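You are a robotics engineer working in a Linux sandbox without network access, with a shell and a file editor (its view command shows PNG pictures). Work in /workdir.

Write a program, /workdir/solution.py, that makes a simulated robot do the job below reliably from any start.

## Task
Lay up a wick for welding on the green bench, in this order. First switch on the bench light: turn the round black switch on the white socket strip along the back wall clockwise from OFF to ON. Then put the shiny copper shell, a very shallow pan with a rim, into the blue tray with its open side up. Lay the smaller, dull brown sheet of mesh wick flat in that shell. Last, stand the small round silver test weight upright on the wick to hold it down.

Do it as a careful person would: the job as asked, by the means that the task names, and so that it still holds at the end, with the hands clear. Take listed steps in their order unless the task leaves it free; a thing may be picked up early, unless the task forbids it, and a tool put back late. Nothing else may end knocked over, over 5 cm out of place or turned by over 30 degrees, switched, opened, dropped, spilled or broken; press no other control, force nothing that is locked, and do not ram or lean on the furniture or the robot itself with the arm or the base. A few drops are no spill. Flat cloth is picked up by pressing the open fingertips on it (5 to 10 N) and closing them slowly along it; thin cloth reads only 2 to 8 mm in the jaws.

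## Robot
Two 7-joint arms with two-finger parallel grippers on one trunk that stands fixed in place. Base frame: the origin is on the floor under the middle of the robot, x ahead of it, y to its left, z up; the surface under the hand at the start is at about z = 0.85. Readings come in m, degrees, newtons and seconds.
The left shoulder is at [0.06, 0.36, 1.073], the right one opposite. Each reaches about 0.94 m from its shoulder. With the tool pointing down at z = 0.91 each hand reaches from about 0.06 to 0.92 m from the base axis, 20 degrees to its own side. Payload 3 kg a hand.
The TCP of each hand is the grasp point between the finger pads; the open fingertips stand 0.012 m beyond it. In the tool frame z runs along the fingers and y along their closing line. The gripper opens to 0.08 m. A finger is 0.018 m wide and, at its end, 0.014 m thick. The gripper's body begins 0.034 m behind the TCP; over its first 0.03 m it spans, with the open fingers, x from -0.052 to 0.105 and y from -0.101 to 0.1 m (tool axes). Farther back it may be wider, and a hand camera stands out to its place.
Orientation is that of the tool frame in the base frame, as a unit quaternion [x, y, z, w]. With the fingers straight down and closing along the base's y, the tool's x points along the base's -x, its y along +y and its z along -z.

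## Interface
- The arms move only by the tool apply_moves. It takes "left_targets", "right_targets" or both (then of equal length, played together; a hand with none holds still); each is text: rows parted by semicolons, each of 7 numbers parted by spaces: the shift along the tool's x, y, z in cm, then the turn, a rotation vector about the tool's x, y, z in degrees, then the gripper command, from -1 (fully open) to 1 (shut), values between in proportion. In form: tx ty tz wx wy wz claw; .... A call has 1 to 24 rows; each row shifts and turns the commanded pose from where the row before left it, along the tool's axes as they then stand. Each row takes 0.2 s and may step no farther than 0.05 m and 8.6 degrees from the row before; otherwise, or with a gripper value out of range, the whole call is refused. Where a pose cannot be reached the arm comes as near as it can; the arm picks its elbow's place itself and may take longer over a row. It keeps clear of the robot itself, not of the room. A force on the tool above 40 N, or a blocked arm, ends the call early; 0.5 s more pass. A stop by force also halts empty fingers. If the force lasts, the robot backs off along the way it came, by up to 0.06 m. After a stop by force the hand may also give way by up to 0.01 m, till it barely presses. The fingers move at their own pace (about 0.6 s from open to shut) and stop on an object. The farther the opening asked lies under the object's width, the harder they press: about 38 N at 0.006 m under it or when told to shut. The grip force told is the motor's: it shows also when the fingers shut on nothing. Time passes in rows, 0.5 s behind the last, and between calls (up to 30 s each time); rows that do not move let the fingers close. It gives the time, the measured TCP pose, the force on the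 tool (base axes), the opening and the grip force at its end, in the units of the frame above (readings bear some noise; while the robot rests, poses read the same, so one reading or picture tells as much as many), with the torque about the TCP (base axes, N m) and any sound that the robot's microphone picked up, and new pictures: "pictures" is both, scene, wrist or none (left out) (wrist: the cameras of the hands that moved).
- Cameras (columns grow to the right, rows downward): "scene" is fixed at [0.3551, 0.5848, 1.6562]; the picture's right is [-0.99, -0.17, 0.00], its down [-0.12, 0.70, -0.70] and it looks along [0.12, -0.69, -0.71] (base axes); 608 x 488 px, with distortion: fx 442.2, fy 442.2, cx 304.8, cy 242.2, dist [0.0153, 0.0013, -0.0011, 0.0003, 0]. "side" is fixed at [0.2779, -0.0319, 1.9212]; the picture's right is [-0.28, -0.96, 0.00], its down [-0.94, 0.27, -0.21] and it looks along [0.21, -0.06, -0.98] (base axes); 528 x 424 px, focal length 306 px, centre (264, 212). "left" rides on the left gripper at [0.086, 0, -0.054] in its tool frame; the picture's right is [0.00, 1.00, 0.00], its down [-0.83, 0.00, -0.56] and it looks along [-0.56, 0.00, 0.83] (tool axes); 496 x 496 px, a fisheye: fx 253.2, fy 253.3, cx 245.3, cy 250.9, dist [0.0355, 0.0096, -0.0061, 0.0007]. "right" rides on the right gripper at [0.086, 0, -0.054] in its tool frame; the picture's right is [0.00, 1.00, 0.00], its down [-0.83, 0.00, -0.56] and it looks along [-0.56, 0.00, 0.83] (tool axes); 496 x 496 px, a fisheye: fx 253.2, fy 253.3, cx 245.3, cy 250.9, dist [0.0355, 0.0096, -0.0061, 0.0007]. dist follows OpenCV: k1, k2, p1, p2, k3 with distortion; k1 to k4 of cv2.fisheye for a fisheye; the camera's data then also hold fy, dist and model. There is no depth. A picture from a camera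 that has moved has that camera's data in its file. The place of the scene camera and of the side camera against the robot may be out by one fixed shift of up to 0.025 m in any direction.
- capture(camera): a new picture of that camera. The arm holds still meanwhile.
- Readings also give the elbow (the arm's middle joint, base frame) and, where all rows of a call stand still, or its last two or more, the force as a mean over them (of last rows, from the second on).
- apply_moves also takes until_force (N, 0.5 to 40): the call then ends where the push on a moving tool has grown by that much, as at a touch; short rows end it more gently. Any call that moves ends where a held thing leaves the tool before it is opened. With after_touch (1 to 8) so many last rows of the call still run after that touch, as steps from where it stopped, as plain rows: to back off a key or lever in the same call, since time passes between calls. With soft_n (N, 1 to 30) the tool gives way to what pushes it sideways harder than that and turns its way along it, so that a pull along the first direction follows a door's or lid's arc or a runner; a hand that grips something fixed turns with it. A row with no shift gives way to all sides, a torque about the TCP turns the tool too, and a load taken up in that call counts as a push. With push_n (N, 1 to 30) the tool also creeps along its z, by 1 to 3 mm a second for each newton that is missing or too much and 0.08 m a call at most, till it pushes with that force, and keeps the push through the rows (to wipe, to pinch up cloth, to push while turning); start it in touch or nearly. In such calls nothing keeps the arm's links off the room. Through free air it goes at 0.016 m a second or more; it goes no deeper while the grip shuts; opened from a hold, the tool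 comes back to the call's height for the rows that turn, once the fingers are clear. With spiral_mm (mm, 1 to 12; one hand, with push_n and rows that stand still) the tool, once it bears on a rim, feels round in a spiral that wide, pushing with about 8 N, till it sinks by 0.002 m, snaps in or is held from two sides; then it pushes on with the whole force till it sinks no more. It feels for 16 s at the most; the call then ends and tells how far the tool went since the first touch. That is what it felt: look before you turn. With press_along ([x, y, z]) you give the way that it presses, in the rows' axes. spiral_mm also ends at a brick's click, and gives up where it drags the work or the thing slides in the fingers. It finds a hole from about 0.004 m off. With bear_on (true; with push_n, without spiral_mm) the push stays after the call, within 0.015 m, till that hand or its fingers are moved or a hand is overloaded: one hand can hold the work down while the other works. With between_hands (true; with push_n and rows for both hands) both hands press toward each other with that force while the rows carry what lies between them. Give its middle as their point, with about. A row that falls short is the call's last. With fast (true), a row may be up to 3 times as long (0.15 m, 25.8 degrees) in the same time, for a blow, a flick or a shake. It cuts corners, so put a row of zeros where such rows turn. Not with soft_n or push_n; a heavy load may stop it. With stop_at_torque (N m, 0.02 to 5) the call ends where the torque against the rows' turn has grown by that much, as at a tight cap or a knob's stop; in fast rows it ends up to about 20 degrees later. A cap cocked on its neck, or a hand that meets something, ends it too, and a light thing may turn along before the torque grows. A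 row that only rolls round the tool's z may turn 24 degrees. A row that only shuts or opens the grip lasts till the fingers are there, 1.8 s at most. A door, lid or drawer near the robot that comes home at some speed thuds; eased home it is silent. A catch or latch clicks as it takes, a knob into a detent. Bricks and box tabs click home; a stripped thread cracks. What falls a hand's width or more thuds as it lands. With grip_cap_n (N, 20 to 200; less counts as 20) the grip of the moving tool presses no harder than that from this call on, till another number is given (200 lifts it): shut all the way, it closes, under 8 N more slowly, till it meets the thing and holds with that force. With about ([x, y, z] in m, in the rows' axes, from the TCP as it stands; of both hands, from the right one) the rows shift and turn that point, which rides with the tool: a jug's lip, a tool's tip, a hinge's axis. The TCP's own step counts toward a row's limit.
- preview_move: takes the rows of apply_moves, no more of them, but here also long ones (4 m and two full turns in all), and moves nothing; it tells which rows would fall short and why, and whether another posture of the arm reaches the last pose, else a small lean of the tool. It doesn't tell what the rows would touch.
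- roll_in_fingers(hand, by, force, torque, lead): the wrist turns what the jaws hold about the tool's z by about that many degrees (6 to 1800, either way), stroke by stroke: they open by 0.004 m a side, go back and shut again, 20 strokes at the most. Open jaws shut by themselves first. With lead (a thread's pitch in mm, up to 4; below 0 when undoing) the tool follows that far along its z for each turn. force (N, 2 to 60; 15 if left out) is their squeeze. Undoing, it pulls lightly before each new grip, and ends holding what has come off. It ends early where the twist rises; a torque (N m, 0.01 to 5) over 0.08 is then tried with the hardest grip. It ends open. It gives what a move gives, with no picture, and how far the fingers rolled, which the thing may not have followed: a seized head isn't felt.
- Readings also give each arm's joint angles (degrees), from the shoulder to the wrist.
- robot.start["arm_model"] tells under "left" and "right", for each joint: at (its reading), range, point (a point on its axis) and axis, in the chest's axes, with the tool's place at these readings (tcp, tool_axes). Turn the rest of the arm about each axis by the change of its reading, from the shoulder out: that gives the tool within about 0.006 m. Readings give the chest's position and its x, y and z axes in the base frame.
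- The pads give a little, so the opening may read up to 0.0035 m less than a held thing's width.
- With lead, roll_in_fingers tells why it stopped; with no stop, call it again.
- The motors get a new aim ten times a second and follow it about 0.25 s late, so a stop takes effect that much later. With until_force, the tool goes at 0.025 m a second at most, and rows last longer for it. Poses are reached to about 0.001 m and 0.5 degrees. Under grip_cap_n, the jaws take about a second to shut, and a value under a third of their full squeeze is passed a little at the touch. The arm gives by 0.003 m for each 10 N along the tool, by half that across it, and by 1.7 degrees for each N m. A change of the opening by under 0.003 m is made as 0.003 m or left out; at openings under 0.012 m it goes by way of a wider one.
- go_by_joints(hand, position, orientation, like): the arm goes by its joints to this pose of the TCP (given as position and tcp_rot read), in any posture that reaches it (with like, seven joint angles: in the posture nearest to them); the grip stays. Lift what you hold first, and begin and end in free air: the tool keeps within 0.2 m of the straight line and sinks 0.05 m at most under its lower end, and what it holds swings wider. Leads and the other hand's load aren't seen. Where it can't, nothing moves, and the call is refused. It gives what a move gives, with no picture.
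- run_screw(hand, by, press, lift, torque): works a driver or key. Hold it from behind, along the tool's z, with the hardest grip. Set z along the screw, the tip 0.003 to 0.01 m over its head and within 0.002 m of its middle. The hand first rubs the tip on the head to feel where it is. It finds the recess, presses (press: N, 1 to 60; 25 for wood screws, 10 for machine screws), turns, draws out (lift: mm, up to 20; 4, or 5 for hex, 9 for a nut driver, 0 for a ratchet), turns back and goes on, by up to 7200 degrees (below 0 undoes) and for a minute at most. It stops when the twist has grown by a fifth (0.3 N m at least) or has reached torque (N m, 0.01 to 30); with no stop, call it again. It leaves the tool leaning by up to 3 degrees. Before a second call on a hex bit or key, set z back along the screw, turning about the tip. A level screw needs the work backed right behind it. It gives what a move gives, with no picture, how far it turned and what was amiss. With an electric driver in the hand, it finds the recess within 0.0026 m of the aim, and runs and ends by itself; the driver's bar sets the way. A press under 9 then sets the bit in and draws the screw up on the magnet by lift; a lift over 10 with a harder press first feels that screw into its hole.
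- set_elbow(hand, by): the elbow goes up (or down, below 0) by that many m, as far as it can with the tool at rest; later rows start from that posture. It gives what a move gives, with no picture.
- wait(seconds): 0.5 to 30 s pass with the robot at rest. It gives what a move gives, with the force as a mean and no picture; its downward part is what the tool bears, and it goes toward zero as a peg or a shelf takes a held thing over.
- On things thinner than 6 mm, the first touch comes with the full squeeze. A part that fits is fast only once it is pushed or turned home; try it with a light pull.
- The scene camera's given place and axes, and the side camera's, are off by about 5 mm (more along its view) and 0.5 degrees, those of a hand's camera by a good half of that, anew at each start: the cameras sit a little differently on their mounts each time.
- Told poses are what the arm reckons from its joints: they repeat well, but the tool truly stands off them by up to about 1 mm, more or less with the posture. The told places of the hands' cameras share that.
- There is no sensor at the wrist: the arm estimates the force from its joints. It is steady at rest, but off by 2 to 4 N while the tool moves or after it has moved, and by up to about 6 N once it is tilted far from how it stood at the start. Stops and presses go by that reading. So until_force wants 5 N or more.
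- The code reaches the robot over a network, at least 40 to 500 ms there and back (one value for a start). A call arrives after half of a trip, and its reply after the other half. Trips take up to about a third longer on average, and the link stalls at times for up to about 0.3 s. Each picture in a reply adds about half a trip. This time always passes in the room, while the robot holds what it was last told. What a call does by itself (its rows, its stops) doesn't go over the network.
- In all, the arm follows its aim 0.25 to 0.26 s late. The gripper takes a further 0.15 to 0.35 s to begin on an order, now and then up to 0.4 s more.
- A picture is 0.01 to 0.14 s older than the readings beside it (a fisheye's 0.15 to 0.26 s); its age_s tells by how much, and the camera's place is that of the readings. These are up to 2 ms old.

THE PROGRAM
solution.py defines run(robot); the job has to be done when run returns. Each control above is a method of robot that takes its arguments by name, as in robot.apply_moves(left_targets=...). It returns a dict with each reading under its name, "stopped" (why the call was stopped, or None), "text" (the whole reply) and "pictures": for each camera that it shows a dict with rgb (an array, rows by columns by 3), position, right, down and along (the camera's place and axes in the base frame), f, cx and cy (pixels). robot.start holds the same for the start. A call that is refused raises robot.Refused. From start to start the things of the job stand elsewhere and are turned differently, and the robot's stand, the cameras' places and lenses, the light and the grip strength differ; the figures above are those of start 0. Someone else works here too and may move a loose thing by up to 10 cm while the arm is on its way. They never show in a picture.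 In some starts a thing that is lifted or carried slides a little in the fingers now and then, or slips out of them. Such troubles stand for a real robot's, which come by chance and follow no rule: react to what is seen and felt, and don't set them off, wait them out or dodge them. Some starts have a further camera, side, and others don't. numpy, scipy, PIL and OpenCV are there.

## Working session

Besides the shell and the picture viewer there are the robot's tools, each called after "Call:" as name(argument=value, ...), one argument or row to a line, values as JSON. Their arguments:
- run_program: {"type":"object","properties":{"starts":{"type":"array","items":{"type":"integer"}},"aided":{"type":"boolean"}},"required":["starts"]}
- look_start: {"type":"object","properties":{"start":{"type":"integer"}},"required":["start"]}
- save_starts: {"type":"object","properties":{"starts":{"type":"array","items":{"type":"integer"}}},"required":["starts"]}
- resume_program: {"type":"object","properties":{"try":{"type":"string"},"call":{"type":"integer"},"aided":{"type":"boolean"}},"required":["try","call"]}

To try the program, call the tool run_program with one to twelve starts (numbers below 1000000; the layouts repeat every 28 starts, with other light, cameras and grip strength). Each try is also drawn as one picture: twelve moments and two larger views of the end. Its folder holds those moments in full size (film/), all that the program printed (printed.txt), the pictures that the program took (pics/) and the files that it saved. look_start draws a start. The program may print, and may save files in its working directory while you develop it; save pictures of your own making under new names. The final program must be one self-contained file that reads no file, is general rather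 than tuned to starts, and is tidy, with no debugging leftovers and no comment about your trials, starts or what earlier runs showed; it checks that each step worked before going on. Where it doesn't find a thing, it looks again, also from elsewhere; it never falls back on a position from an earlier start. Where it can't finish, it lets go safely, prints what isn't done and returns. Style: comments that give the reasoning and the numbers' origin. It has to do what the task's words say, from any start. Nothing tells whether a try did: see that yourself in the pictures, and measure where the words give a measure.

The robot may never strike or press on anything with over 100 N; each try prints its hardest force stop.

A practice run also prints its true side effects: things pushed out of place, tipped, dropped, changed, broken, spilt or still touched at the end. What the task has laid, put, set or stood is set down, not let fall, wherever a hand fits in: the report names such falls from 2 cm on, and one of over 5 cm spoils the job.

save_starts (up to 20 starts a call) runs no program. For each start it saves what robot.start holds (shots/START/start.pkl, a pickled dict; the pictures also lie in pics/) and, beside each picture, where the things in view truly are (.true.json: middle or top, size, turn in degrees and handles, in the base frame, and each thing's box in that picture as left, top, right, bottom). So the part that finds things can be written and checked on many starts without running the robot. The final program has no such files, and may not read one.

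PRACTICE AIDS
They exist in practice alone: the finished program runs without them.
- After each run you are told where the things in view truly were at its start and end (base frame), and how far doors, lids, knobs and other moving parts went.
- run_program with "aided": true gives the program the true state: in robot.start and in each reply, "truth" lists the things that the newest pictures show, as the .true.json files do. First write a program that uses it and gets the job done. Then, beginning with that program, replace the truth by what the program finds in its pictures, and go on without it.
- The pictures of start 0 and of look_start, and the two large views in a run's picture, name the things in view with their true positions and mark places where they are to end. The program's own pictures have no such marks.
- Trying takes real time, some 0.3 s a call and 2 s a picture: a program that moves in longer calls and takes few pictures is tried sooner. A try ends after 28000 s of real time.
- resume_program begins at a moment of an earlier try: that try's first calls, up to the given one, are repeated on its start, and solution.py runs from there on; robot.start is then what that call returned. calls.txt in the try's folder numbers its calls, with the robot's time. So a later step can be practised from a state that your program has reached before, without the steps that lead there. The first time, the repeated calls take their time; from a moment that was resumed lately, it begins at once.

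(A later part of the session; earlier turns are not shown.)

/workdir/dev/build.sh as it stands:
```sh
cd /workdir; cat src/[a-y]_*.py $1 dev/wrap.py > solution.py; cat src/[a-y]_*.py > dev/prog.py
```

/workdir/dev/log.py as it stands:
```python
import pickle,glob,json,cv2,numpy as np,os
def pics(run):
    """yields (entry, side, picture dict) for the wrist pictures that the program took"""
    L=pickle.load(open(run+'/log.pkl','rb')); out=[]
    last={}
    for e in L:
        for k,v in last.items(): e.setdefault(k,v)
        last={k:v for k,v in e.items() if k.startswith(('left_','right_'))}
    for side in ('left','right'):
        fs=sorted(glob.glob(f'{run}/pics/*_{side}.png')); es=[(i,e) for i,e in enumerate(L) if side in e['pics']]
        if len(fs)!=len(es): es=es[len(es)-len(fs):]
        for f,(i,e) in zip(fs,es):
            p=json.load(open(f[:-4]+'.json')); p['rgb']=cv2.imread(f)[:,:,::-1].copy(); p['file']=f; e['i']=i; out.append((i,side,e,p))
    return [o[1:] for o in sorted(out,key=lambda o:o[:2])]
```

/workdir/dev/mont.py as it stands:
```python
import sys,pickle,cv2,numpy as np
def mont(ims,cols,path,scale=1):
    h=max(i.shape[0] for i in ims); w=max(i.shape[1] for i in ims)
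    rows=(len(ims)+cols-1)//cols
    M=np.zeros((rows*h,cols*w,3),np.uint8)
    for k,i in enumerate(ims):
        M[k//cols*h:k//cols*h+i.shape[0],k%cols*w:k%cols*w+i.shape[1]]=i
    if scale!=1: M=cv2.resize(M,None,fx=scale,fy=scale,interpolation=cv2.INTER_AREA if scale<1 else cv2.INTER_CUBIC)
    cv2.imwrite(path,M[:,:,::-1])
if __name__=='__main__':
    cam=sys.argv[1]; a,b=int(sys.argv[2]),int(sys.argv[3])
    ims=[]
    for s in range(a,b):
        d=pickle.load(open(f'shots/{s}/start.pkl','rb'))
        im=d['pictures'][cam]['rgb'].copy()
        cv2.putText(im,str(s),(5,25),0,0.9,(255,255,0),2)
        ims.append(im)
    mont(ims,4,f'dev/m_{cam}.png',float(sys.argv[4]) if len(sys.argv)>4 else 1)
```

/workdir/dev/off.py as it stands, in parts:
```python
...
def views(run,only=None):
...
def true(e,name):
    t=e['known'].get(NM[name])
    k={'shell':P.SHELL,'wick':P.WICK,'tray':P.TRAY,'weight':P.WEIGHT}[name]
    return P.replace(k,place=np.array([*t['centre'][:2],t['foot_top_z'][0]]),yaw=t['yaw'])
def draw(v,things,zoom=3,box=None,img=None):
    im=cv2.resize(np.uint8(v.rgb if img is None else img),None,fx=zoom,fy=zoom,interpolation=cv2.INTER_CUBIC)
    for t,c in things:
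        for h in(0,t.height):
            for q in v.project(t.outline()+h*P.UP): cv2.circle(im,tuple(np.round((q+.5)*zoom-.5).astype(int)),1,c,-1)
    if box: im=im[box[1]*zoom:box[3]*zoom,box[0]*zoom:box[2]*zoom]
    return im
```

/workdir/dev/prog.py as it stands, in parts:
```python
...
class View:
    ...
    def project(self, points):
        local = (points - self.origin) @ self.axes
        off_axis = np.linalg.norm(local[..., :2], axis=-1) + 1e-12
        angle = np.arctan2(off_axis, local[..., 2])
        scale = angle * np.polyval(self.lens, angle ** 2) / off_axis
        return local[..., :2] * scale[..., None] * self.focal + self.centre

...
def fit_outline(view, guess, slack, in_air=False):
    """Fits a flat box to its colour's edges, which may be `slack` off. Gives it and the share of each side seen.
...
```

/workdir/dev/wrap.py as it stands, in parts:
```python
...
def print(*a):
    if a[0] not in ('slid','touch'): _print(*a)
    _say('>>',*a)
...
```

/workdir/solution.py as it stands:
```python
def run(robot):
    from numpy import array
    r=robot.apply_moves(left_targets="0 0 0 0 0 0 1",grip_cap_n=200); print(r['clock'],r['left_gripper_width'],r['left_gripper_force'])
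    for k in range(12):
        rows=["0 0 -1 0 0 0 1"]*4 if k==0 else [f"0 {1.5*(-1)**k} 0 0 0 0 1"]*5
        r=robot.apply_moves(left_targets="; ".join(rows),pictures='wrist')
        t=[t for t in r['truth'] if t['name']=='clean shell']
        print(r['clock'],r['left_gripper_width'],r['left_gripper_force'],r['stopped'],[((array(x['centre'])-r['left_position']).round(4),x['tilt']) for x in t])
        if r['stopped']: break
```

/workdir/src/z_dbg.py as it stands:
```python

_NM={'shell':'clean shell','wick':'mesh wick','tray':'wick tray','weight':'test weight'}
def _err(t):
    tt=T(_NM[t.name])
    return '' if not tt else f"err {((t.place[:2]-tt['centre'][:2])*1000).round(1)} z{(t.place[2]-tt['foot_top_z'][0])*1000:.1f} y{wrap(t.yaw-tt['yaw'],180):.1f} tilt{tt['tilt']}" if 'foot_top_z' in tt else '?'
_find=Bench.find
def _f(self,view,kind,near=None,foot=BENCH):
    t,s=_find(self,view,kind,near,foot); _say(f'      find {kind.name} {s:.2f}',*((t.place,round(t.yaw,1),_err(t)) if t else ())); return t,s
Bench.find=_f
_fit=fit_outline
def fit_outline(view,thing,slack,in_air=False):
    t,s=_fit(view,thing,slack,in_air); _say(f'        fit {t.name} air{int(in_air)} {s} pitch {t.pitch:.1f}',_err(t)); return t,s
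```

```bash
cd /workdir; sh dev/build.sh src/z_dbg.py; cat > dev/why.sh <<'E'
# why.sh run pattern nlines
n=$(grep -n "$2" /workdir/runs/$1/trace.txt | head -1 | cut -d: -f1); head -$n /workdir/runs/$1/trace.txt | tail -$3 | sed -E 's/ q\[[^]]*\]//; s/^ +//; s/ +/ /g; s/ tilt0$//; s/pitch 0.0 //' | cut -c1-140 | awk '/^dz/{printf "%s | ",$0; next}{print}'
E
echo == 4; sh dev/why.sh 012_start4 "jaws closed" 16; sh dev/why.sh 012_start4 "can't get there" 5; echo == 5;  sh dev/why.sh 012_start5 "With the weight" 22; grep -n "40 N\|above" runs/012_start5/trace.txt | cut -c1-200; echo == 8; sh dev/why.sh 012_start8 "With the wick" 30; echo == 9; sh dev/why.sh 012_start9 "With the" 22; echo == 12; sh dev/why.sh 012_start12 "With the" 14
```

```text
== 4
fit wick air0 [1. 1. 1. 1.] err [-0.8 -1.1] z0.0 y-0.1
find wick 0.96 [0.2792 0.1299 0.85 ] 107.9 err [-0.8 -1.1] z0.0 y-0.1
[95] 160 apply r [0.2801 0.1294 0.9026] F[-1 3 1] w0.0699
[96] 162 apply r [0.2785 0.1295 0.8702] F[-2 2 0] w0.0699
[97] 163 apply r [0.2785 0.1294 0.8703] F[-2 2 0] w0.0699
dz -0.2 px 0.45 | fit wick air0 [1. 1. 1. 1.] err [-0.6 -0.9] z0.0 y-0.1
find wick 0.95 [0.2794 0.1301 0.85 ] 107.9 err [-0.6 -0.9] z0.0 y-0.1
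[98] 164 apply r [0.2802 0.1299 0.8705] F[-2 2 -1] w0.0699
[99] 168 apply r [0.2795 0.1304 0.8624] F[-2 2 1] w0.0699 stopped in row 14 (right hand): the force on the tool changed by as much as was as
[100] 169 apply r [0.2796 0.1304 0.8624] F[-2 2 1] w0.0699
dz -0.3 px 0.42 | fit wick air0 [1. 1. 1. 1.] err [-0.6 -0.8] z0.0 y-0.2
find wick 0.91 [0.2794 0.1302 0.85 ] 107.8 err [-0.6 -0.8] z0.0 y-0.2
[101] 171 apply r [0.2794 0.1309 0.8632] F[-2 2 4] w0.0437
>> With the wick: the jaws closed to 44 mm, not on the wick
[102] 172 apply r [0.2796 0.1305 0.8629] F[-2 3 3] w0.0636
[103] 174 apply r [0.2811 0.1299 1.0993] F[-2 2 0] w0.0636
[104] 175 apply l [0.3595 0.3999 1.2201] F[0 2 0] w0.0798
[105] 177 apply r [0.2806 0.1297 1.0991] F[-2 3 1] w0.0796
>> With the wick: the left arm can't get there: it found no way there; nothing moved
== 5
[159] 263 apply r [0.3225 0.2199 0.9697] F[ 2 1 -1] w0.0560 stops so far: 2, the hardest at 40 N
find weight 0.72 [0.323 0.2191 0.85 ] 0.0 err [-1. -0.9] z0.0 y-86.0
[160] 265 apply r [0.3231 0.2196 1.1003] F[2 1 0] w0.0560 stops so far: 2, the hardest at 40 N
[161] 268 go_by r [ 0.3597 -0.4006 1.2198] F[3 2 0] w0.0560 stops so far: 2, the hardest at 40 N
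[162] 270 go_by l [0.3228 0.2196 1.1198] F[ 0 -1 0] w0.0560 stops so far: 2, the hardest at 40 N
[163] 272 apply l [0.3233 0.2181 0.9701] F[0 0 1] w0.0560 stops so far: 2, the hardest at 40 N
[164] 273 apply l [0.3235 0.2181 0.9703] F[0 0 1] w0.0560 stops so far: 2, the hardest at 40 N
dz -0.0 px 1.29 | fit tray air0 [0. 1. 0. 0.] err [-33.6 -2.1] z0.0 y-89.2
find tray 0.38
find weight 0.74 [0.322 0.2201 0.85 ] 0.0 err [-2. 0.1] z0.0 y-86.0
[165] 274 apply l [0.3221 0.2203 0.9704] F[0 0 0] w0.0560 stops so far: 2, the hardest at 40 N
[166] 275 apply l [0.3214 0.2205 0.9088] F[-1 0 0] w0.0560 stops so far: 2, the hardest at 40 N
[167] 276 apply l [0.3214 0.22 0.9093] F[0 0 0] w0.0560 stops so far: 2, the hardest at 40 N
find weight 0.74 [0.322 0.2201 0.85 ] 0.0 err [-2. 0.1] z0.0 y-86.0
[168] 279 apply l [0.3223 0.2196 0.8708] F[ 0 0 -2] w0.0560 stops so far: 2, the hardest at 40 N
[169] 280 apply l [0.3222 0.2195 0.8708] F[ 0 0 -2] w0.0560 stops so far: 2, the hardest at 40 N
find weight 0.69
[170] 281 apply l [0.3214 0.2198 0.9696] F[-1 1 -2] w0.0560 stops so far: 2, the hardest at 40 N
[171] 282 apply l [0.3216 0.2198 0.9693] F[-1 1 -1] w0.0560 stops so far: 2, the hardest at 40 N
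find weight 0.73 [0.322 0.2201 0.85 ] 0.0 err [-2. 0.1] z0.0 y-86.0
>> With the weight: the weight couldn't be got between the fingers
72:  [40] 76 apply r [ 0.3154 -0.2271  0.8626] F[ 0  1 -1] w0.0800 q[-11 -23  52 174  42  27   1] stops so far: 1, the hardest at 40 N stopped in row 14 (right hand): the force on the tool passed its 
73:  [41] 77 apply r [ 0.3154 -0.2271  0.8625] F[1 0 0] w0.0800 q[-11 -23  52 174  42  27   1] stops so far: 1, the hardest at 40 N
77:  [42] 79 apply r [ 0.3154 -0.2271  0.8625] F[ 1  0 -1] w0.0690 q[-11 -23  52 174  42  27   1] stops so far: 1, the hardest at 40 N
78:  [43] 80 apply r [ 0.3148 -0.2271  0.9021] F[2 3 0] w0.0690 q[ -7 -35  47 173  41  40   2] stops so far: 1, the hardest at 40 N
79:  [44] 81 apply r [ 0.3147 -0.2273  0.902 ] F[1 3 0] w0.0690 q[ -7 -35  47 173  41  40   2] stops so far: 1, the hardest at 40 N
81:  [45] 82 apply r [ 0.3156 -0.2269  0.9037] F[ 2  2 -3] w0.0690 q[ -7 -35  47 173  41  40   2] stops so far: 1, the hardest at 40 N
82:  [46] 83 apply r [ 0.3144 -0.2273  0.9045] F[ 3  1 -2] w0.0690 q[ -7 -36  46 173  41  40   2] stops so far: 1, the hardest at 40 N
83:  [47] 84 apply r [ 0.3146 -0.2275  0.9041] F[ 1  0 -1] w0.0690 q[ -8 -36  48 173  42  41   9] stops so far: 1, the hardest at 40 N
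84:  [48] 85 apply r [ 0.3144 -0.2278  0.9033] F[ 2  1 -2] w0.0690 q[-10 -37  50 173  44  42  17] stops so far: 1, the hardest at 40 N
85:  [49] 90 apply r [0.5576 0.0987 0.9045] F[1 0 0] w0.0690 q[-98 -44 132  95  38  58  40] stops so far: 1, the hardest at 40 N
86:  [50] 91 apply r [0.5573 0.0987 0.905 ] F[ 1  0 -1] w0.0690 q[-98 -44 132  95  38  58  40] stops so far: 1, the hardest at 40 N
93:  [51] 93 apply r [0.5573 0.0991 0.9034] F[ 1  0 -1] w0.0690 q[-98 -45 132  95  38  58  40] stops so far: 1, the hardest at 40 N
94:  [52] 94 apply r [0.5009 0.1179 0.9025] F[ 4  0 -1] w0.0690 q[-91 -40 132 102  36  54  44] stops so far: 1, the hardest at 40 N
95:  [53] 96 apply r [0.4994 0.1183 0.88  ] F[2 1 1] w0.0690 q[-92 -42 133 102  38  53  43] stops so far: 1, the hardest at 40 N
96:  [54] 97 apply r [0.4995 0.1182 0.8799] F[2 1 0] w0.0690 q[-92 -42 133 102  38  53  43] stops so far: 1, the hardest at 40 N
102:  [55] 98 apply r [0.5005 0.119  0.8718] F[ 3  1 -1] w0.0690 q[-92 -43 134 102  39  52  42] stops so far: 1, the hardest at 40 N
103:  [56] 101 apply r [0.5008 0.1189 0.8663] F[2 3 1] w0.0690 q[-92 -44 134 102  40  52  42] stops so far: 1, the hardest at 40 N stopped in row 10 (right hand): the force on the tool changed by as m
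105:  [57] 102 apply r [0.5008 0.1188 0.8663] F[1 3 1] w0.0800 q[-92 -44 134 102  40  52  42] stops so far: 1, the hardest at 40 N
106:  [58] 104 apply r [0.5003 0.1187 0.8861] F[2 0 0] w0.0800 q[-91 -42 132 102  38  53  43] stops so far: 1, the hardest at 40 N
107:  [59] 105 apply r [0.5001 0.1188 0.9356] F[ 1  0 -1] w0.0800 q[-88 -38 128 102  36  58  44] stops so far: 1, the hardest at 40 N
108:  [60] 106 apply r [0.5567 0.1002 0.9357] F[ 0  2 -1] w0.0800 q[-97 -42 130  94  36  61  41] stops so far: 1, the hardest at 40 N
109:  [61] 107 apply r [0.5569 0.1    0.9355] F[ 1  2 -1] w0.0800 q[-97 -42 130  94  36  61  41] stops so far: 1, the hardest at 40 N
116:  [62] 110 apply r [0.5571 0.0998 1.1002] F[ 3  2 -2] w0.0800 q[-95 -34 123  82  29  79  46] stops so far: 1, the hardest at 40 N
117:  [63] 110 go_by l [0.3597 0.3999 1.2204] F[-1  0  1] w0.0800 q[ -7 -46   0 137   0  89  -7] stops so far: 1, the hardest at 40 N
118:  [64] 116 go_by r [0.3481 0.1403 1.1197] F[3 1 0] w0.0800 q[ 56   3   4 107   0  70 -60] stops so far: 1, the hardest at 40 N
119:  [65] 118 apply r [0.3477 0.1409 0.9632] F[4 1 0] w0.0120 q[ 61  12  -1 119   0  48 -60] stops so far: 1, the hardest at 40 N
120:  [66] 119 apply r [0.3477 0.1407 0.9636] F[4 1 0] w0.0120 q[ 61  12  -1 119   0  48 -60] stops so far: 1, the hardest at 40 N
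124:  [67] 121 apply r [0.3472 0.1402 1.0997] F[ 3  1 -1] w0.0120 q[ 60   4   0 110   0  67 -60] stops so far: 1, the hardest at 40 N
125:  [68] 124 go_by r [ 0.3593 -0.4003  1.2201] F[2 1 0] w0.0120 q[ -7 -46   0 137   0  89  -7] stops so far: 1, the hardest at 40 N
126:  [69] 126 go_by l [0.351  0.1438 1.1199] F[-1  0  0] w0.0800 q[ 36 -35   1 145   0  70   6] stops so far: 1, the hardest at 40 N
127:  [70] 128 apply l [0.3509 0.144  0.9636] F[-1  0  0] w0.0120 q[ 35 -23   1 160   1  43   6] stops so far: 1, the hardest at 40 N
128:  [71] 129 apply l [0.3507 0.1436 0.9632] F[ 0 -1  0] w0.0120 q[ 35 -23   1 160   1  43   6] stops so far: 1, the hardest at 40 N
132:  [72] 134 apply l [0.3512 0.1443 0.8695] F[1 0 0] w0.0120 q[ 35  -6   2 163   1  23   5] stops so far: 1, the hardest at 40 N
133:  [73] 137 apply l [0.3513 0.1441 0.8622] F[ 0 -1  0] w0.0120 q[ 35  -5   2 163   0  22   6] stops so far: 1, the hardest at 40 N stopped in row 12 (left hand): the force on the tool changed by as
134:  [74] 138 apply l [0.3506 0.142  0.8624] F[-1 -1  0] w0.0120 q[ 35  -5   2 163   1  22   6] stops so far: 2, the hardest at 40 N stopped in row 2 (left hand): the force on the tool passed its lim
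135:  [75] 139 apply l [0.3503 0.143  0.9623] F[1 2 1] w0.0120 q[ 35 -23   2 160   1  43   6] stops so far: 2, the hardest at 40 N
136:  [76] 140 apply l [0.3503 0.1429 0.962 ] F[0 2 2] w0.0120 q[ 35 -22   2 160   1  43   6] stops so far: 2, the hardest at 40 N
140:  [77] 142 apply l [0.35   0.1435 1.1007] F[ 0  1 -1] w0.0120 q[ 34 -35   2 147   1  68   5] stops so far: 2, the hardest at 40 N
141:  [78] 144 go_by l [0.3599 0.4004 1.22  ] F[0 0 0] w0.0120 q[ -7 -46   0 137   0  89  -7] stops so far: 2, the hardest at 40 N
142:  [79] 147 go_by r [0.2658 0.1366 1.1198] F[5 1 0] w0.0120 q[ 54  -4  14 115   1  68  66] stops so far: 2, the hardest at 40 N
143:  [80] 149 apply r [0.2656 0.1364 0.9621] F[2 2 0] w0.0700 q[ 53   6  15 128  -2  45  68] stops so far: 2, the hardest at 40 N
144:  [81] 150 apply r [0.266  0.1361 0.9621] F[2 2 0] w0.0700 q[ 53   6  15 128  -2  45  68] stops so far: 2, the hardest at 40 N
152:  [82] 151 apply r [0.266  0.1369 0.9619] F[4 0 0] w0.0700 q[ 53   7  15 128  -2  46  68] stops so far: 2, the hardest at 40 N
153:  [83] 152 apply r [0.2652 0.1368 0.9023] F[4 2 0] w0.0700 q[ 57  13  10 130  -4  38  70] stops so far: 2, the hardest at 40 N
154:  [84] 153 apply r [0.2657 0.1364 0.9022] F[2 1 0] w0.0700 q[ 57  13  10 130  -4  38  70] stops so far: 2, the hardest at 40 N
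158:  [85] 154 apply r [0.2672 0.1371 0.9025] F[ 1 -1  0] w0.0700 q[ 57  13  10 130  -4  38  69] stops so far: 2, the hardest at 40 N
159:  [86] 156 apply r [0.2666 0.1369 0.8701] F[4 0 3] w0.0700 q[ 58  17  10 130  -6  34  71] stops so far: 2, the hardest at 40 N
160:  [87] 157 apply r [0.2668 0.137  0.8699] F[4 1 3] w0.0700 q[ 57  17  10 130  -6  34  71] stops so far: 2, the hardest at 40 N
164:  [88] 161 apply r [0.2666 0.1378 0.8624] F[2 0 2] w0.0702 q[ 57  18  10 130  -6  33  71] stops so far: 2, the hardest at 40 N stopped in row 15 (right hand): the force on the tool changed by as m
165:  [89] 162 apply r [0.2666 0.1378 0.8624] F[2 0 2] w0.0702 q[ 57  18  10 130  -5  33  71] stops so far: 2, the hardest at 40 N
169:  [90] 164 apply r [0.2666 0.1378 0.8624] F[2 0 1] w0.0550 q[ 57  18  10 130  -5  33  71] stops so far: 2, the hardest at 40 N
170:  [91] 165 apply r [0.2664 0.1366 0.9022] F[ 5  0 -3] w0.0550 q[ 57  13  11 130  -4  38  69] stops so far: 2, the hardest at 40 N
171:  [92] 166 apply r [0.2664 0.1366 0.902 ] F[ 5  0 -3] w0.0550 q[ 57  13  11 130  -4  38  69] stops so far: 2, the hardest at 40 N
173:  [93] 167 apply r [0.2666 0.1369 0.9029] F[ 3  1 -3] w0.0550 q[ 57  13  11 130  -4  38  69] stops so far: 2, the hardest at 40 N
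174:  [94] 168 apply r [0.2667 0.1365 0.9039] F[3 1 0] w0.0550 q[ 58  13  10 129  -4  38  79] stops so far: 2, the hardest at 40 N
175:  [95] 170 apply r [0.2663 0.1368 0.9029] F[ 4  0 -2] w0.0550 q[ 59  13   9 130  -3  38  88] stops so far: 2, the hardest at 40 N
176:  [96] 173 apply r [0.5445 0.1014 0.9047] F[0 0 0] w0.0550 q[42 32  2 99 -2 49 63] stops so far: 2, the hardest at 40 N
177:  [97] 174 apply r [0.5456 0.1017 0.9044] F[ 1  0 -2] w0.0550 q[42 32  2 99 -2 49 63] stops so far: 2, the hardest at 40 N
182:  [98] 175 apply r [0.5454 0.1016 0.9028] F[ 2 -1 -1] w0.0550 q[42 32  2 99 -1 50 63] stops so far: 2, the hardest at 40 N
183:  [99] 176 apply r [0.5454 0.1018 0.9046] F[ 0  1 -1] w0.0550 q[42 32  2 99 -2 49 63] stops so far: 2, the hardest at 40 N
184:  [100] 177 apply r [0.5456 0.1016 0.9028] F[ 2  3 -2] w0.0550 q[42 32  2 99 -1 50 63] stops so far: 2, the hardest at 40 N
185:  [101] 178 apply r [0.4899 0.1216 0.9036] F[ 4  0 -1] w0.0550 q[ 45  28   3 105  -2  47  68] stops so far: 2, the hardest at 40 N
186:  [102] 180 apply r [0.4904 0.1222 0.8832] F[3 0 0] w0.0550 q[ 45  30   3 105  -2  45  68] stops so far: 2, the hardest at 40 N
187:  [103] 181 apply r [0.4904 0.1221 0.8829] F[3 0 0] w0.0550 q[ 45  30   3 105  -2  45  68] stops so far: 2, the hardest at 40 N
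193:  [104] 182 apply r [0.4897 0.1232 0.8749] F[1 0 1] w0.0550 q[ 46  31   3 105  -2  44  68] stops so far: 2, the hardest at 40 N
194:  [105] 185 apply r [0.4904 0.123  0.8698] F[0 0 3] w0.0550 q[ 45  32   3 105  -2  43  68] stops so far: 2, the hardest at 40 N stopped in row 12 (right hand): the force on the tool changed by as 
196:  [106] 186 apply r [0.4904 0.123  0.8698] F[0 0 2] w0.0660 q[ 45  32   3 105  -2  43  68] stops so far: 2, the hardest at 40 N
197:  [107] 188 apply r [0.49   0.1232 0.8902] F[ 2 -1 -2] w0.0660 q[ 45  30   3 105  -2  46  68] stops so far: 2, the hardest at 40 N
198:  [108] 190 apply r [0.4897 0.123  0.9343] F[3 1 0] w0.0800 q[ 45  25   3 105  -2  50  68] stops so far: 2, the hardest at 40 N
199:  [109] 191 apply r [0.5464 0.1036 0.9353] F[ 1  2 -1] w0.0800 q[42 30  2 97 -1 53 63] stops so far: 2, the hardest at 40 N
200:  [110] 192 apply r [0.5463 0.1035 0.9351] F[-1  2 -1] w0.0800 q[42 30  2 98 -2 53 63] stops so far: 2, the hardest at 40 N
207:  [111] 194 apply r [0.5462 0.1045 1.0997] F[ 3  1 -1] w0.0800 q[41 22  3 85 -1 73 63] stops so far: 2, the hardest at 40 N
208:  [112] 195 go_by l [0.3599 0.3999 1.2199] F[-1  0  1] w0.0120 q[ -7 -46   0 137   0  89  -7] stops so far: 2, the hardest at 40 N
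209:  [113] 197 go_by r [0.3049 0.2091 1.1199] F[5 0 0] w0.0800 q[64 11  3 97 -1 72  7] stops so far: 2, the hardest at 40 N
210:  [114] 199 apply r [0.3045 0.2095 0.9703] F[ 1  3 -1] w0.0560 q[ 63  18   4 109  -1  52   8] stops so far: 2, the hardest at 40 N
211:  [115] 200 apply r [0.3046 0.2094 0.97  ] F[ 1  2 -1] w0.0560 q[ 63  18   4 110  -1  52   8] stops so far: 2, the hardest at 40 N
216:  [116] 201 apply r [0.3217 0.219  0.9698] F[5 2 0] w0.0560 q[ 62  21   4 106  -2  54   6] stops so far: 2, the hardest at 40 N
217:  [117] 202 apply r [0.3216 0.219  0.9698] F[5 2 1] w0.0560 q[ 62  21   4 106  -2  53   7] stops so far: 2, the hardest at 40 N
222:  [118] 203 apply r [0.3234 0.2195 0.9697] F[ 1  2 -1] w0.0560 q[ 62  21   4 105  -2  54   7] stops so far: 2, the hardest at 40 N
223:  [119] 204 apply r [0.3232 0.219  0.9109] F[4 1 0] w0.0560 q[ 64  26   1 108  -1  46   6] stops so far: 2, the hardest at 40 N
224:  [120] 205 apply r [0.3232 0.2189 0.9107] F[4 0 0] w0.0560 q[ 64  26   1 108  -1  46   6] stops so far: 2, the hardest at 40 N
226:  [121] 206 apply r [0.323  0.22   0.9107] F[ 2  1 -1] w0.0560 q[ 64  26   1 107  -1  46   6] stops so far: 2, the hardest at 40 N
227:  [122] 209 apply r [0.3228 0.2201 0.8698] F[2 1 1] w0.0560 q[ 64  30   2 108  -1  42   6] stops so far: 2, the hardest at 40 N
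228:  [123] 210 apply r [0.3228 0.2201 0.87  ] F[2 1 1] w0.0560 q[ 64  30   2 108  -1  42   6] stops so far: 2, the hardest at 40 N
230:  [124] 211 apply r [0.3224 0.2208 0.9703] F[2 0 0] w0.0560 q[ 63  21   3 105  -1  54   6] stops so far: 2, the hardest at 40 N
231:  [125] 212 apply r [0.3224 0.2208 0.97  ] F[2 0 0] w0.0560 q[ 63  21   3 105  -1  54   6] stops so far: 2, the hardest at 40 N
233:  [126] 213 apply r [0.3227 0.2191 0.9699] F[ 2  1 -2] w0.0560 q[ 63  21   2 106  -1  53   6] stops so far: 2, the hardest at 40 N
234:  [127] 214 apply r [0.3226 0.2192 0.9698] F[ 2  1 -2] w0.0560 q[ 63  21   2 106  -1  53   6] stops so far: 2, the hardest at 40 N
< truncated lines 131-166 >
...40 N
292:  [164] 273 apply l [0.3235 0.2181 0.9703] F[0 0 1] w0.0560 q[ 27 -38   1 170   1  48  -2] stops so far: 2, the hardest at 40 N
297:  [165] 274 apply l [0.3221 0.2203 0.9704] F[0 0 0] w0.0560 q[ 27 -39   1 170   1  48  -3] stops so far: 2, the hardest at 40 N
298:  [166] 275 apply l [0.3214 0.2205 0.9088] F[-1  0  0] w0.0560 q[ 19 -28  13 174  11  34  -9] stops so far: 2, the hardest at 40 N
299:  [167] 276 apply l [0.3214 0.22   0.9093] F[0 0 0] w0.0560 q[ 19 -28  13 174  10  34  -9] stops so far: 2, the hardest at 40 N
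301:  [168] 279 apply l [0.3223 0.2196 0.8708] F[ 0  0 -2] w0.0560 q[  3 -20  33 174  26  25 -19] stops so far: 2, the hardest at 40 N
302:  [169] 280 apply l [0.3222 0.2195 0.8708] F[ 0  0 -2] w0.0560 q[  3 -20  33 174  26  25 -19] stops so far: 2, the hardest at 40 N
304:  [170] 281 apply l [0.3214 0.2198 0.9696] F[-1  1 -2] w0.0560 q[  6 -42  26 170  22  51 -19] stops so far: 2, the hardest at 40 N
305:  [171] 282 apply l [0.3216 0.2198 0.9693] F[-1  1 -1] w0.0560 q[  6 -42  26 170  22  51 -19] stops so far: 2, the hardest at 40 N
308:  [172] 284 apply l [0.3222 0.2193 1.1004] F[-2  0 -2] w0.0560 q[  4 -52  20 155  16  75 -18] stops so far: 2, the hardest at 40 N
309:  [173] 286 apply l [0.322  0.2193 1.1002] F[-2 -1 -2] w0.0800 q[  4 -52  20 155  16  75 -18] stops so far: 2, the hardest at 40 N
310:  [174] 287 apply r [ 0.3602 -0.4003  1.2199] F[ 4  2 -1] w0.0800 q[ -7 -46   0 137   0  89  -8] stops so far: 2, the hardest at 40 N
311:  [175] 289 go_by l [0.3799 0.1999 1.1197] F[-1 -1 -1] w0.0800 q[ 25 -36   1 146   0  71  26] stops so far: 2, the hardest at 40 N
312:  [176] 290 apply l [0.3797 0.1999 1.1199] F[-1 -1 -1] w0.0800 q[ 25 -36   1 146   0  70  26] stops so far: 2, the hardest at 40 N
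313:  [177] 292 go_by r [ 0.3796 -0.1996  1.12  ] F[4 0 0] w0.0800 q[ 25 -36   1 146   1  71  26] stops so far: 2, the hardest at 40 N
314:  [178] 293 apply r [ 0.3798 -0.1998  1.1201] F[4 0 0] w0.0800 q[ 25 -36   1 146   1  71  26] stops so far: 2, the hardest at 40 N
323:  [179] 296 go_by l [0.3592 0.4001 1.2203] F[ 0 -1  0] w0.0800 q[ -7 -46   0 137   0  89  -8] stops so far: 2, the hardest at 40 N
324:  [180] 299 go_by r [0.3212 0.2178 1.12  ] F[2 2 0] w0.0800 q[64 14  2 93 -1 73  6] stops so far: 2, the hardest at 40 N
325:  [181] 300 apply r [0.3221 0.2172 0.97  ] F[3 0 1] w0.0560 q[ 62  21   3 106  -1  53   6] stops so far: 2, the hardest at 40 N
326:  [182] 301 apply r [0.3222 0.2171 0.9702] F[3 0 1] w0.0560 q[ 62  21   3 106  -1  53   6] stops so far: 2, the hardest at 40 N
331:  [183] 303 apply r [0.323  0.2183 0.9699] F[ 3  1 -1] w0.0560 q[ 62  21   3 105  -2  54   7] stops so far: 2, the hardest at 40 N
332:  [184] 304 apply r [0.3227 0.2196 0.9104] F[2 0 1] w0.0560 q[ 62  26   4 108  -2  46   7] stops so far: 2, the hardest at 40 N
333:  [185] 305 apply r [0.3226 0.2195 0.9103] F[2 0 1] w0.0560 q[ 62  26   4 108  -2  46   7] stops so far: 2, the hardest at 40 N
335:  [186] 306 apply r [0.3238 0.2198 0.9105] F[2 0 0] w0.0560 q[ 62  26   4 107  -2  47   7] stops so far: 2, the hardest at 40 N
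336:  [187] 308 apply r [0.3228 0.2207 0.8699] F[0 0 2] w0.0560 q[ 64  30   2 108  -1  42   6] stops so far: 2, the hardest at 40 N
337:  [188] 309 apply r [0.3228 0.2208 0.87  ] F[0 0 2] w0.0560 q[ 64  30   2 108  -1  42   6] stops so far: 2, the hardest at 40 N
339:  [189] 311 apply r [0.3229 0.2213 0.9693] F[ 4  0 -1] w0.0560 q[ 63  21   3 105  -2  54   6] stops so far: 2, the hardest at 40 N
340:  [190] 312 apply r [0.3226 0.2211 0.9693] F[4 1 0] w0.0560 q[ 63  21   3 105  -2  54   6] stops so far: 2, the hardest at 40 N
342:  [191] 313 apply r [0.3217 0.219  0.9708] F[ 1  0 -1] w0.0560 q[ 63  21   3 105  -1  54   7] stops so far: 2, the hardest at 40 N
343:  [192] 314 apply r [0.3217 0.2192 0.9702] F[1 1 0] w0.0560 q[ 63  21   3 105  -1  54   7] stops so far: 2, the hardest at 40 N
348:  [193] 315 apply r [0.3224 0.2195 0.9104] F[4 1 1] w0.0560 q[ 63  26   3 108  -2  46   7] stops so far: 2, the hardest at 40 N
349:  [194] 316 apply r [0.3223 0.2195 0.9104] F[4 1 1] w0.0560 q[ 63  26   3 108  -2  46   7] stops so far: 2, the hardest at 40 N
351:  [195] 317 apply r [0.3224 0.2195 0.9104] F[ 2  1 -1] w0.0560 q[ 63  26   3 107  -2  47   6] stops so far: 2, the hardest at 40 N
352:  [196] 320 apply r [0.3234 0.2205 0.8693] F[3 0 0] w0.0560 q[ 63  30   3 108  -2  42   7] stops so far: 2, the hardest at 40 N
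353:  [197] 321 apply r [0.3234 0.2206 0.8696] F[3 0 0] w0.0560 q[ 63  30   3 108  -2  42   7] stops so far: 2, the hardest at 40 N
355:  [198] 322 apply r [0.3239 0.2209 0.97  ] F[ 5  0 -2] w0.0560 q[ 62  22   4 105  -2  54   7] stops so far: 2, the hardest at 40 N
356:  [199] 323 apply r [0.3238 0.221  0.9697] F[ 5  0 -2] w0.0560 q[ 62  22   4 105  -2  54   7] stops so far: 2, the hardest at 40 N
358:  [200] 325 apply r [0.3244 0.2202 1.1002] F[ 2  0 -1] w0.0560 q[61 15  5 94 -1 71  6] stops so far: 2, the hardest at 40 N
359:  [201] 328 go_by r [ 0.3595 -0.4002  1.2197] F[ 3  1 -2] w0.0560 q[ -7 -46   0 137   0  89  -8] stops so far: 2, the hardest at 40 N
360:  [202] 330 go_by l [0.3233 0.2198 1.1197] F[ 0 -2  0] w0.0800 q[ 27 -48   1 153   0  75  -2] stops so far: 2, the hardest at 40 N
361:  [203] 332 apply l [0.3224 0.2201 0.9706] F[-1  1  0] w0.0560 q[ 27 -38   1 170   1  48  -3] stops so far: 2, the hardest at 40 N
362:  [204] 333 apply l [0.3225 0.2201 0.9706] F[-1  1  0] w0.0560 q[ 27 -38   1 170   1  48  -3] stops so far: 2, the hardest at 40 N
367:  [205] 334 apply l [0.3222 0.2197 0.91  ] F[1 0 1] w0.0560 q[ 27 -27   2 174   1  33  -3] stops so far: 2, the hardest at 40 N
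368:  [206] 335 apply l [0.322  0.2196 0.91  ] F[1 0 0] w0.0560 q[ 27 -27   2 174   1  33  -3] stops so far: 2, the hardest at 40 N
370:  [207] 338 apply l [0.3216 0.221  0.87  ] F[-1  0  1] w0.0560 q[  4 -19  31 174  24  24 -18] stops so far: 2, the hardest at 40 N
371:  [208] 339 apply l [0.3217 0.221  0.8701] F[-1  0  1] w0.0560 q[  4 -19  31 174  24  24 -18] stops so far: 2, the hardest at 40 N
373:  [209] 340 apply l [0.3222 0.2211 0.97  ] F[-1  0  0] w0.0560 q[  5 -41  26 169  22  52 -18] stops so far: 2, the hardest at 40 N
374:  [210] 341 apply l [0.3222 0.221  0.9698] F[-1  0  0] w0.0560 q[  5 -41  26 169  22  52 -18] stops so far: 2, the hardest at 40 N
376:  [211] 343 apply l [0.3214 0.2212 1.1005] F[ 0 -1  0] w0.0560 q[  4 -52  20 155  16  76 -18] stops so far: 2, the hardest at 40 N
377:  [212] 345 go_by l [0.3597 0.4004 1.2203] F[-2  0 -1] w0.0560 q[ -7 -46   0 137   0  89  -8] stops so far: 2, the hardest at 40 N
378:  [213] 348 go_by r [0.3221 0.2198 1.1208] F[ 4  1 -2] w0.0560 q[62 14  5 92 -1 74  6] stops so far: 2, the hardest at 40 N
379:  [214] 351 apply r [0.321  0.2213 0.9694] F[4 0 1] w0.0560 q[ 64  21   2 105   0  54   6] stops so far: 2, the hardest at 40 N
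380:  [215] 352 apply r [0.3211 0.2213 0.9694] F[4 0 1] w0.0560 q[ 64  21   2 105   0  54   6] stops so far: 2, the hardest at 40 N
385:  [216] 353 apply r [0.3231 0.2192 0.9696] F[2 1 0] w0.0560 q[ 64  21   2 106  -1  53   6] stops so far: 2, the hardest at 40 N
386:  [217] 354 apply r [0.3231 0.2189 0.9096] F[4 1 1] w0.0560 q[ 64  26   2 107  -1  47   6] stops so far: 2, the hardest at 40 N
387:  [218] 355 apply r [0.3235 0.2187 0.9092] F[4 0 2] w0.0560 q[ 64  26   2 107  -1  47   6] stops so far: 2, the hardest at 40 N
389:  [219] 356 apply r [0.3231 0.2202 0.9094] F[2 1 1] w0.0560 q[ 64  26   2 107  -1  47   6] stops so far: 2, the hardest at 40 N
390:  [220] 359 apply r [0.3231 0.2202 0.8703] F[3 1 0] w0.0560 q[ 63  30   2 108  -1  42   6] stops so far: 2, the hardest at 40 N
391:  [221] 360 apply r [0.3231 0.2203 0.8706] F[3 1 0] w0.0560 q[ 63  30   2 108  -1  42   6] stops so far: 2, the hardest at 40 N
393:  [222] 361 apply r [0.3227 0.2198 0.9696] F[2 0 0] w0.0560 q[ 63  21   3 105  -2  54   7] stops so far: 2, the hardest at 40 N
394:  [223] 362 apply r [0.3222 0.22   0.9691] F[3 0 0] w0.0560 q[ 63  21   3 105  -2  54   7] stops so far: 2, the hardest at 40 N
396:  [224] 364 apply r [0.3221 0.2202 1.1006] F[ 2  1 -3] w0.0560 q[62 14  4 95 -1 70  6] stops so far: 2, the hardest at 40 N
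397:  [225] 367 go_by r [ 0.3593 -0.4004  1.2194] F[ 4  2 -1] w0.0560 q[ -7 -46   0 137   0  89  -7] stops so far: 2, the hardest at 40 N
398:  [226] 369 go_by l [0.3229 0.219  1.1201] F[ 0  0 -1] w0.0560 q[ 28 -48   0 153   0  75  -2] stops so far: 2, the hardest at 40 N
399:  [227] 371 apply l [0.3226 0.2187 0.9699] F[-1  1  0] w0.0560 q[ 27 -38   1 170   1  48  -2] stops so far: 2, the hardest at 40 N
400:  [228] 372 apply l [0.3226 0.2188 0.9702] F[0 1 1] w0.0560 q[ 27 -38   1 170   1  48  -2] stops so far: 2, the hardest at 40 N
405:  [229] 373 apply l [0.3224 0.2206 0.9703] F[-1  0  1] w0.0560 q[ 27 -38   1 170   1  48  -2] stops so far: 2, the hardest at 40 N
406:  [230] 374 apply l [0.322  0.22   0.9092] F[-1 -1  0] w0.0560 q[ 27 -27   1 174   1  33  -2] stops so far: 2, the hardest at 40 N
407:  [231] 375 apply l [0.3222 0.2199 0.9096] F[-1  0 -1] w0.0560 q[ 27 -27   1 174   1  33  -2] stops so far: 2, the hardest at 40 N
409:  [232] 378 apply l [0.3212 0.2199 0.8703] F[-2  0  1] w0.0560 q[  3 -20  33 174  26  25 -19] stops so far: 2, the hardest at 40 N
410:  [233] 379 apply l [0.3212 0.2198 0.8704] F[-2  0  1] w0.0560 q[  3 -20  33 174  26  25 -19] stops so far: 2, the hardest at 40 N
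412:  [234] 381 apply l [0.3208 0.2196 0.9698] F[-1  0  0] w0.0560 q[  6 -42  27 170  23  51 -19] stops so far: 2, the hardest at 40 N
413:  [235] 382 apply l [0.321  0.2197 0.9696] F[-1  0  0] w0.0560 q[  6 -42  27 170  23  51 -19] stops so far: 2, the hardest at 40 N
415:  [236] 383 apply l [0.321  0.2197 1.1006] F[ 0 -1 -1] w0.0560 q[  4 -52  20 156  16  75 -18] stops so far: 2, the hardest at 40 N
416:  [237] 385 go_by l [0.3599 0.4002 1.2208] F[ 0 -1  1] w0.0560 q[ -7 -46   0 137   0  89  -8] stops so far: 2, the hardest at 40 N
417:  [238] 388 go_by r [0.3206 0.2201 1.1196] F[3 1 0] w0.0560 q[61 14  6 93 -2 73  7] stops so far: 2, the hardest at 40 N
418:  [239] 390 apply r [0.323  0.2213 0.9703] F[4 1 1] w0.0560 q[ 63  21   3 105  -1  54   6] stops so far: 2, the hardest at 40 N
419:  [240] 390 apply r [0.323  0.2211 0.9705] F[4 2 1] w0.0560 q[ 63  21   3 105  -1  54   6] stops so far: 2, the hardest at 40 N
424:  [241] 392 apply r [0.3234 0.2187 0.9702] F[1 1 0] w0.0560 q[ 63  21   3 106  -2  54   7] stops so far: 2, the hardest at 40 N
425:  [242] 393 apply r [0.3225 0.2194 0.9098] F[1 1 3] w0.0560 q[ 63  26   3 108  -2  46   7] stops so far: 2, the hardest at 40 N
426:  [243] 394 apply r [0.3224 0.2193 0.9098] F[1 1 3] w0.0560 q[ 63  26   3 108  -2  46   7] stops so far: 2, the hardest at 40 N
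428:  [244] 395 apply r [0.3234 0.2199 0.9099] F[4 2 0] w0.0560 q[ 62  26   3 107  -2  47   6] stops so far: 2, the hardest at 40 N
429:  [245] 398 apply r [0.3221 0.2203 0.8697] F[2 1 2] w0.0560 q[ 64  30   2 108  -1  42   6] stops so far: 2, the hardest at 40 N
430:  [246] 398 apply r [0.3223 0.2202 0.8697] F[2 1 2] w0.0560 q[ 64  30   2 108  -1  42   6] stops so far: 2, the hardest at 40 N
432:  [247] 400 apply r [0.3224 0.221  0.9701] F[ 4  2 -2] w0.0560 q[ 64  21   2 105  -2  54   7] stops so far: 2, the hardest at 40 N
433:  [248] 401 apply r [0.3224 0.221  0.97  ] F[ 4  2 -2] w0.0560 q[ 64  21   2 105  -2  54   7] stops so far: 2, the hardest at 40 N
436:  [249] 403 apply r [0.3222 0.2201 1.1   ] F[ 3  2 -2] w0.0560 q[63 15  4 95 -1 71  7] stops so far: 2, the hardest at 40 N
437:  [250] 404 apply l [0.3597 0.4002 1.2198] F[-1 -2  1] w0.0800 q[ -7 -46   0 137   0  89  -8] stops so far: 2, the hardest at 40 N
438:  [251] 406 apply r [0.3221 0.2203 1.1   ] F[ 3  1 -2] w0.0800 q[63 15  4 95 -1 71  7] stops so far: 2, the hardest at 40 N
== 8
find wick 0.97 [0.3386 0.0623 0.85 ] 160.2 err [ 0.6 -0.7] z0.0 y-0.8
[83] 140 apply l [0.3486 0.0595 0.8625] F[-2 1 0] w0.0552
[84] 141 apply l [0.3483 0.0597 0.9023] F[-1 0 0] w0.0552
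[85] 142 apply l [0.3483 0.0597 0.9019] F[-1 0 0] w0.0552
fit wick air1 [1. 1. 0.5 0.45] pitch 0.1 err [0.6 0. ] z-0.3 y0.0
[86] 143 apply l [0.3484 0.0595 0.9031] F[-1 0 0] w0.0552
[87] 144 apply l [0.3484 0.0595 0.9032] F[0 0 0] w0.0552
[88] 144 apply l [0.3484 0.0594 0.9032] F[ 0 0 -1] w0.0552
[89] 147 apply l [ 0.535 -0.0001 0.9029] F[-2 0 0] w0.0552
[90] 148 apply l [ 0.5347 -0.0004 0.9028] F[-2 0 0] w0.0552
fit wick air1 [1. 0. 0.55 0.5 ] pitch -0.2 err [-1.2 -0.1] z-0.9 y-0.5
dz -0.6 px 0.41 | fit shell air0 [1. 0. 0.95 0.95] err [ 0.3 -0.4] z0.0 y-0.6
find shell 0.69 [0.4663 0.0136 0.854 ] 167.4 err [ 0.3 -0.4] z0.0 y-0.6
[91] 149 apply l [0.4785 0.0113 0.903 ] F[ 0 1 -1] w0.0552
[92] 150 apply l [0.4778 0.0109 0.882 ] F[0 0 2] w0.0552
[93] 151 apply l [0.4778 0.0108 0.8823] F[0 0 1] w0.0552
dz 0.0 px 0.39 | fit wick air0 [1. 0. 0.55 0.55] pitch -0.2 err [-0.9 0.8] z-0.4 y-0.4
>> slid [0. 0.8 0. ]
dz -0.1 px 0.43 | fit shell air0 [1. 0. 0.05 0.05] err [ 0.9 -0.2] z0.0 y-0.7
[94] 152 apply l [0.4779 0.0112 0.9028] F[-1 -1 -1] w0.0552
[95] 154 apply l [ 0.5365 -0.0017 0.9023] F[-2 1 0] w0.0552
[96] 154 apply l [ 0.5366 -0.0012 0.9022] F[-1 1 0] w0.0552
fit wick air1 [1. 0. 0.55 0.5 ] pitch -0.6 err [-1.4 0.1] z-0.8 y-0.4
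dz -0.7 px 0.41 | fit shell air0 [1. 0. 0.95 0.95] err [ 0.5 -0.2] z0.0 y-0.6
find shell 0.68
>> With the wick: the shell isn't where it was seen
== 9
fit wick air0 [1. 1. 1. 1.] err [ 1.7 -0.1] z0.0 y-0.0
find wick 0.97 [ 0.3447 -0.0621 0.85 ] 156.0 err [ 1.7 -0.1] z0.0 y-0.0
dz 0.1 px 1.40 | fit wick air0 [1. 1. 1. 1.] err [-3.9 0.3] z0.0 y-0.1
find wick 0.98 [ 0.3391 -0.0617 0.85 ] 155.9 err [-3.9 0.3] z0.0 y-0.1
find weight 0.86 [0.2726 0.1224 0.85 ] 0.0 err [0.6 0.4] z0.0 y35.0
find weight 0.48
[30] 63 go_by l [0.3596 0.3999 1.2204] F[ 1 1 -1] w0.0801
[31] 65 go_by r [ 0.3997 -0.2613 1.1204] F[ 1 -1 2] w0.0801
[32] 67 apply r [ 0.3993 -0.2612 0.9618] F[ 0 -2 2] w0.0801
[33] 68 apply r [ 0.3997 -0.2612 0.9617] F[ 0 -2 2] w0.0801
fit tray air0 [0. 0. 0. 0.] err [-15. -20.3] z0.0 y-4.0
find tray 0.24
find weight 0.33
dz 0.0 px 0.74 | fit shell air0 [0. 1. 1. 0.] err [-2.4 -1.9] z0.0 y0.6
find shell 0.93
[34] 70 apply r [ 0.3997 -0.2612 0.9617] F[ 0 -2 2] w0.0801
dz 0.0 px 0.74 | fit shell air0 [0. 1. 1. 0.] err [-2.4 -1.9] z0.0 y0.6
find shell 0.93
>> With the shell: the shell isn't where it was seen
== 12
dz -0.4 px 0.77 | fit shell air0 [0. 1. 1. 1.] err [ 0.4 -0. ] z0.0 y-0.8
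find shell 0.92 [ 0.4804 -0.335 0.85 ] 20.2 err [ 0.4 -0. ] z0.0 y-0.8
[72] 125 apply r [ 0.4607 -0.3417 0.902 ] F[ 1 -2 2] w0.0800
[73] 126 apply r [ 0.4608 -0.3418 0.9018] F[ 1 -2 1] w0.0800
dz -0.3 px 0.59 | fit shell air0 [0. 1. 0. 1.] err [-0.2 0.9] z0.0 y-0.4
find shell 0.89
[74] 128 apply r [ 0.4608 -0.3419 0.9616] F[ 0 -2 0] w0.0800
[75] 129 apply r [ 0.4608 -0.3419 0.9615] F[ 0 -2 0] w0.0800
dz -0.5 px 0.78 | fit shell air0 [0.1 1. 1. 1. ] err [ 0.3 -0. ] z0.0 y-0.9
find shell 0.93 [ 0.4803 -0.335 0.85 ] 20.1 err [ 0.3 -0. ] z0.0 y-0.9
>> With the shell: the shell couldn't be got between the fingers
```

```bash
cd /workdir/dev; sed -i "s/    extra=\[l\[:90\] for l in rep\['text'\].split('\\\\n') if l and not l.startswith(('left_',/    extra=[l[:90] for l in rep['text'].split('\\\\n') if l and not l.startswith(('stops so far','left_',/" wrap.py; grep -c "stops so far" wrap.py; cat > t25.py <<'E'
from off import *
ims=[]
for spec in sys.argv[2:]:
  run,i=spec.split(':')
  for e,a,v in views('/workdir/runs/'+run,[int(i)]):
    t=true(e,sys.argv[1]); c=v.project(t.place).astype(int); x0,y0=np.clip(c-110,0,276)
    f,s=P.fit_outline(v,t,0.006,t.place[2]>0.86); print(spec,a.mount_error*1000,len(a.mount_samples),(f.place-t.place)*1000,s,a.tints)
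    ims.append(draw(v,[(t,(0,255,255)),(f,(255,0,0))],2,(x0,y0,x0+220,y0+220)))
    ims.append(draw(v,[(t,(0,255,255)),(f,(255,0,0))],2,(x0,y0,x0+220,y0+220),np.dstack([np.nan_to_num(v.maps['copper'],nan=0.3)*255]*3)))
mont(ims,4,'/workdir/dev/m.png',1)
E
python3 t25.py shell 012_start9:33 012_start12:73 012_start2:49 012_start2:44
```

```text
1
012_start9:33 [0. 0. 0.] 0 [ 0.0229 -0.3906  0.    ] [1. 0. 1. 0.] (array([-0.0134, -0.0345], dtype=float32), array([-0.3022, -0.1693], dtype=float32))
012_start12:73 [0. 0. 0.] 0 [0.0813 0.1296 0.    ] [0.  1.  0.5 0.6] (array([-0.0271, -0.0277], dtype=float32), array([-0.3685, -0.1694], dtype=float32))
012_start2:49 [ 0.6369  2.8482 -0.7421] 6 [0.2085 0.146  0.2747] [1.  0.6 0.2 0.6] (array([-0.0043, -0.0303], dtype=float32), array([-0.3049, -0.1749], dtype=float32))
012_start2:44 [ 0.6369  2.8482 -0.7421] 6 [-0.4921  0.3014 -0.8298] [1.  0.1 0.7 0.6] (array([-0.0043, -0.0303], dtype=float32), array([-0.3049, -0.1749], dtype=float32))
```

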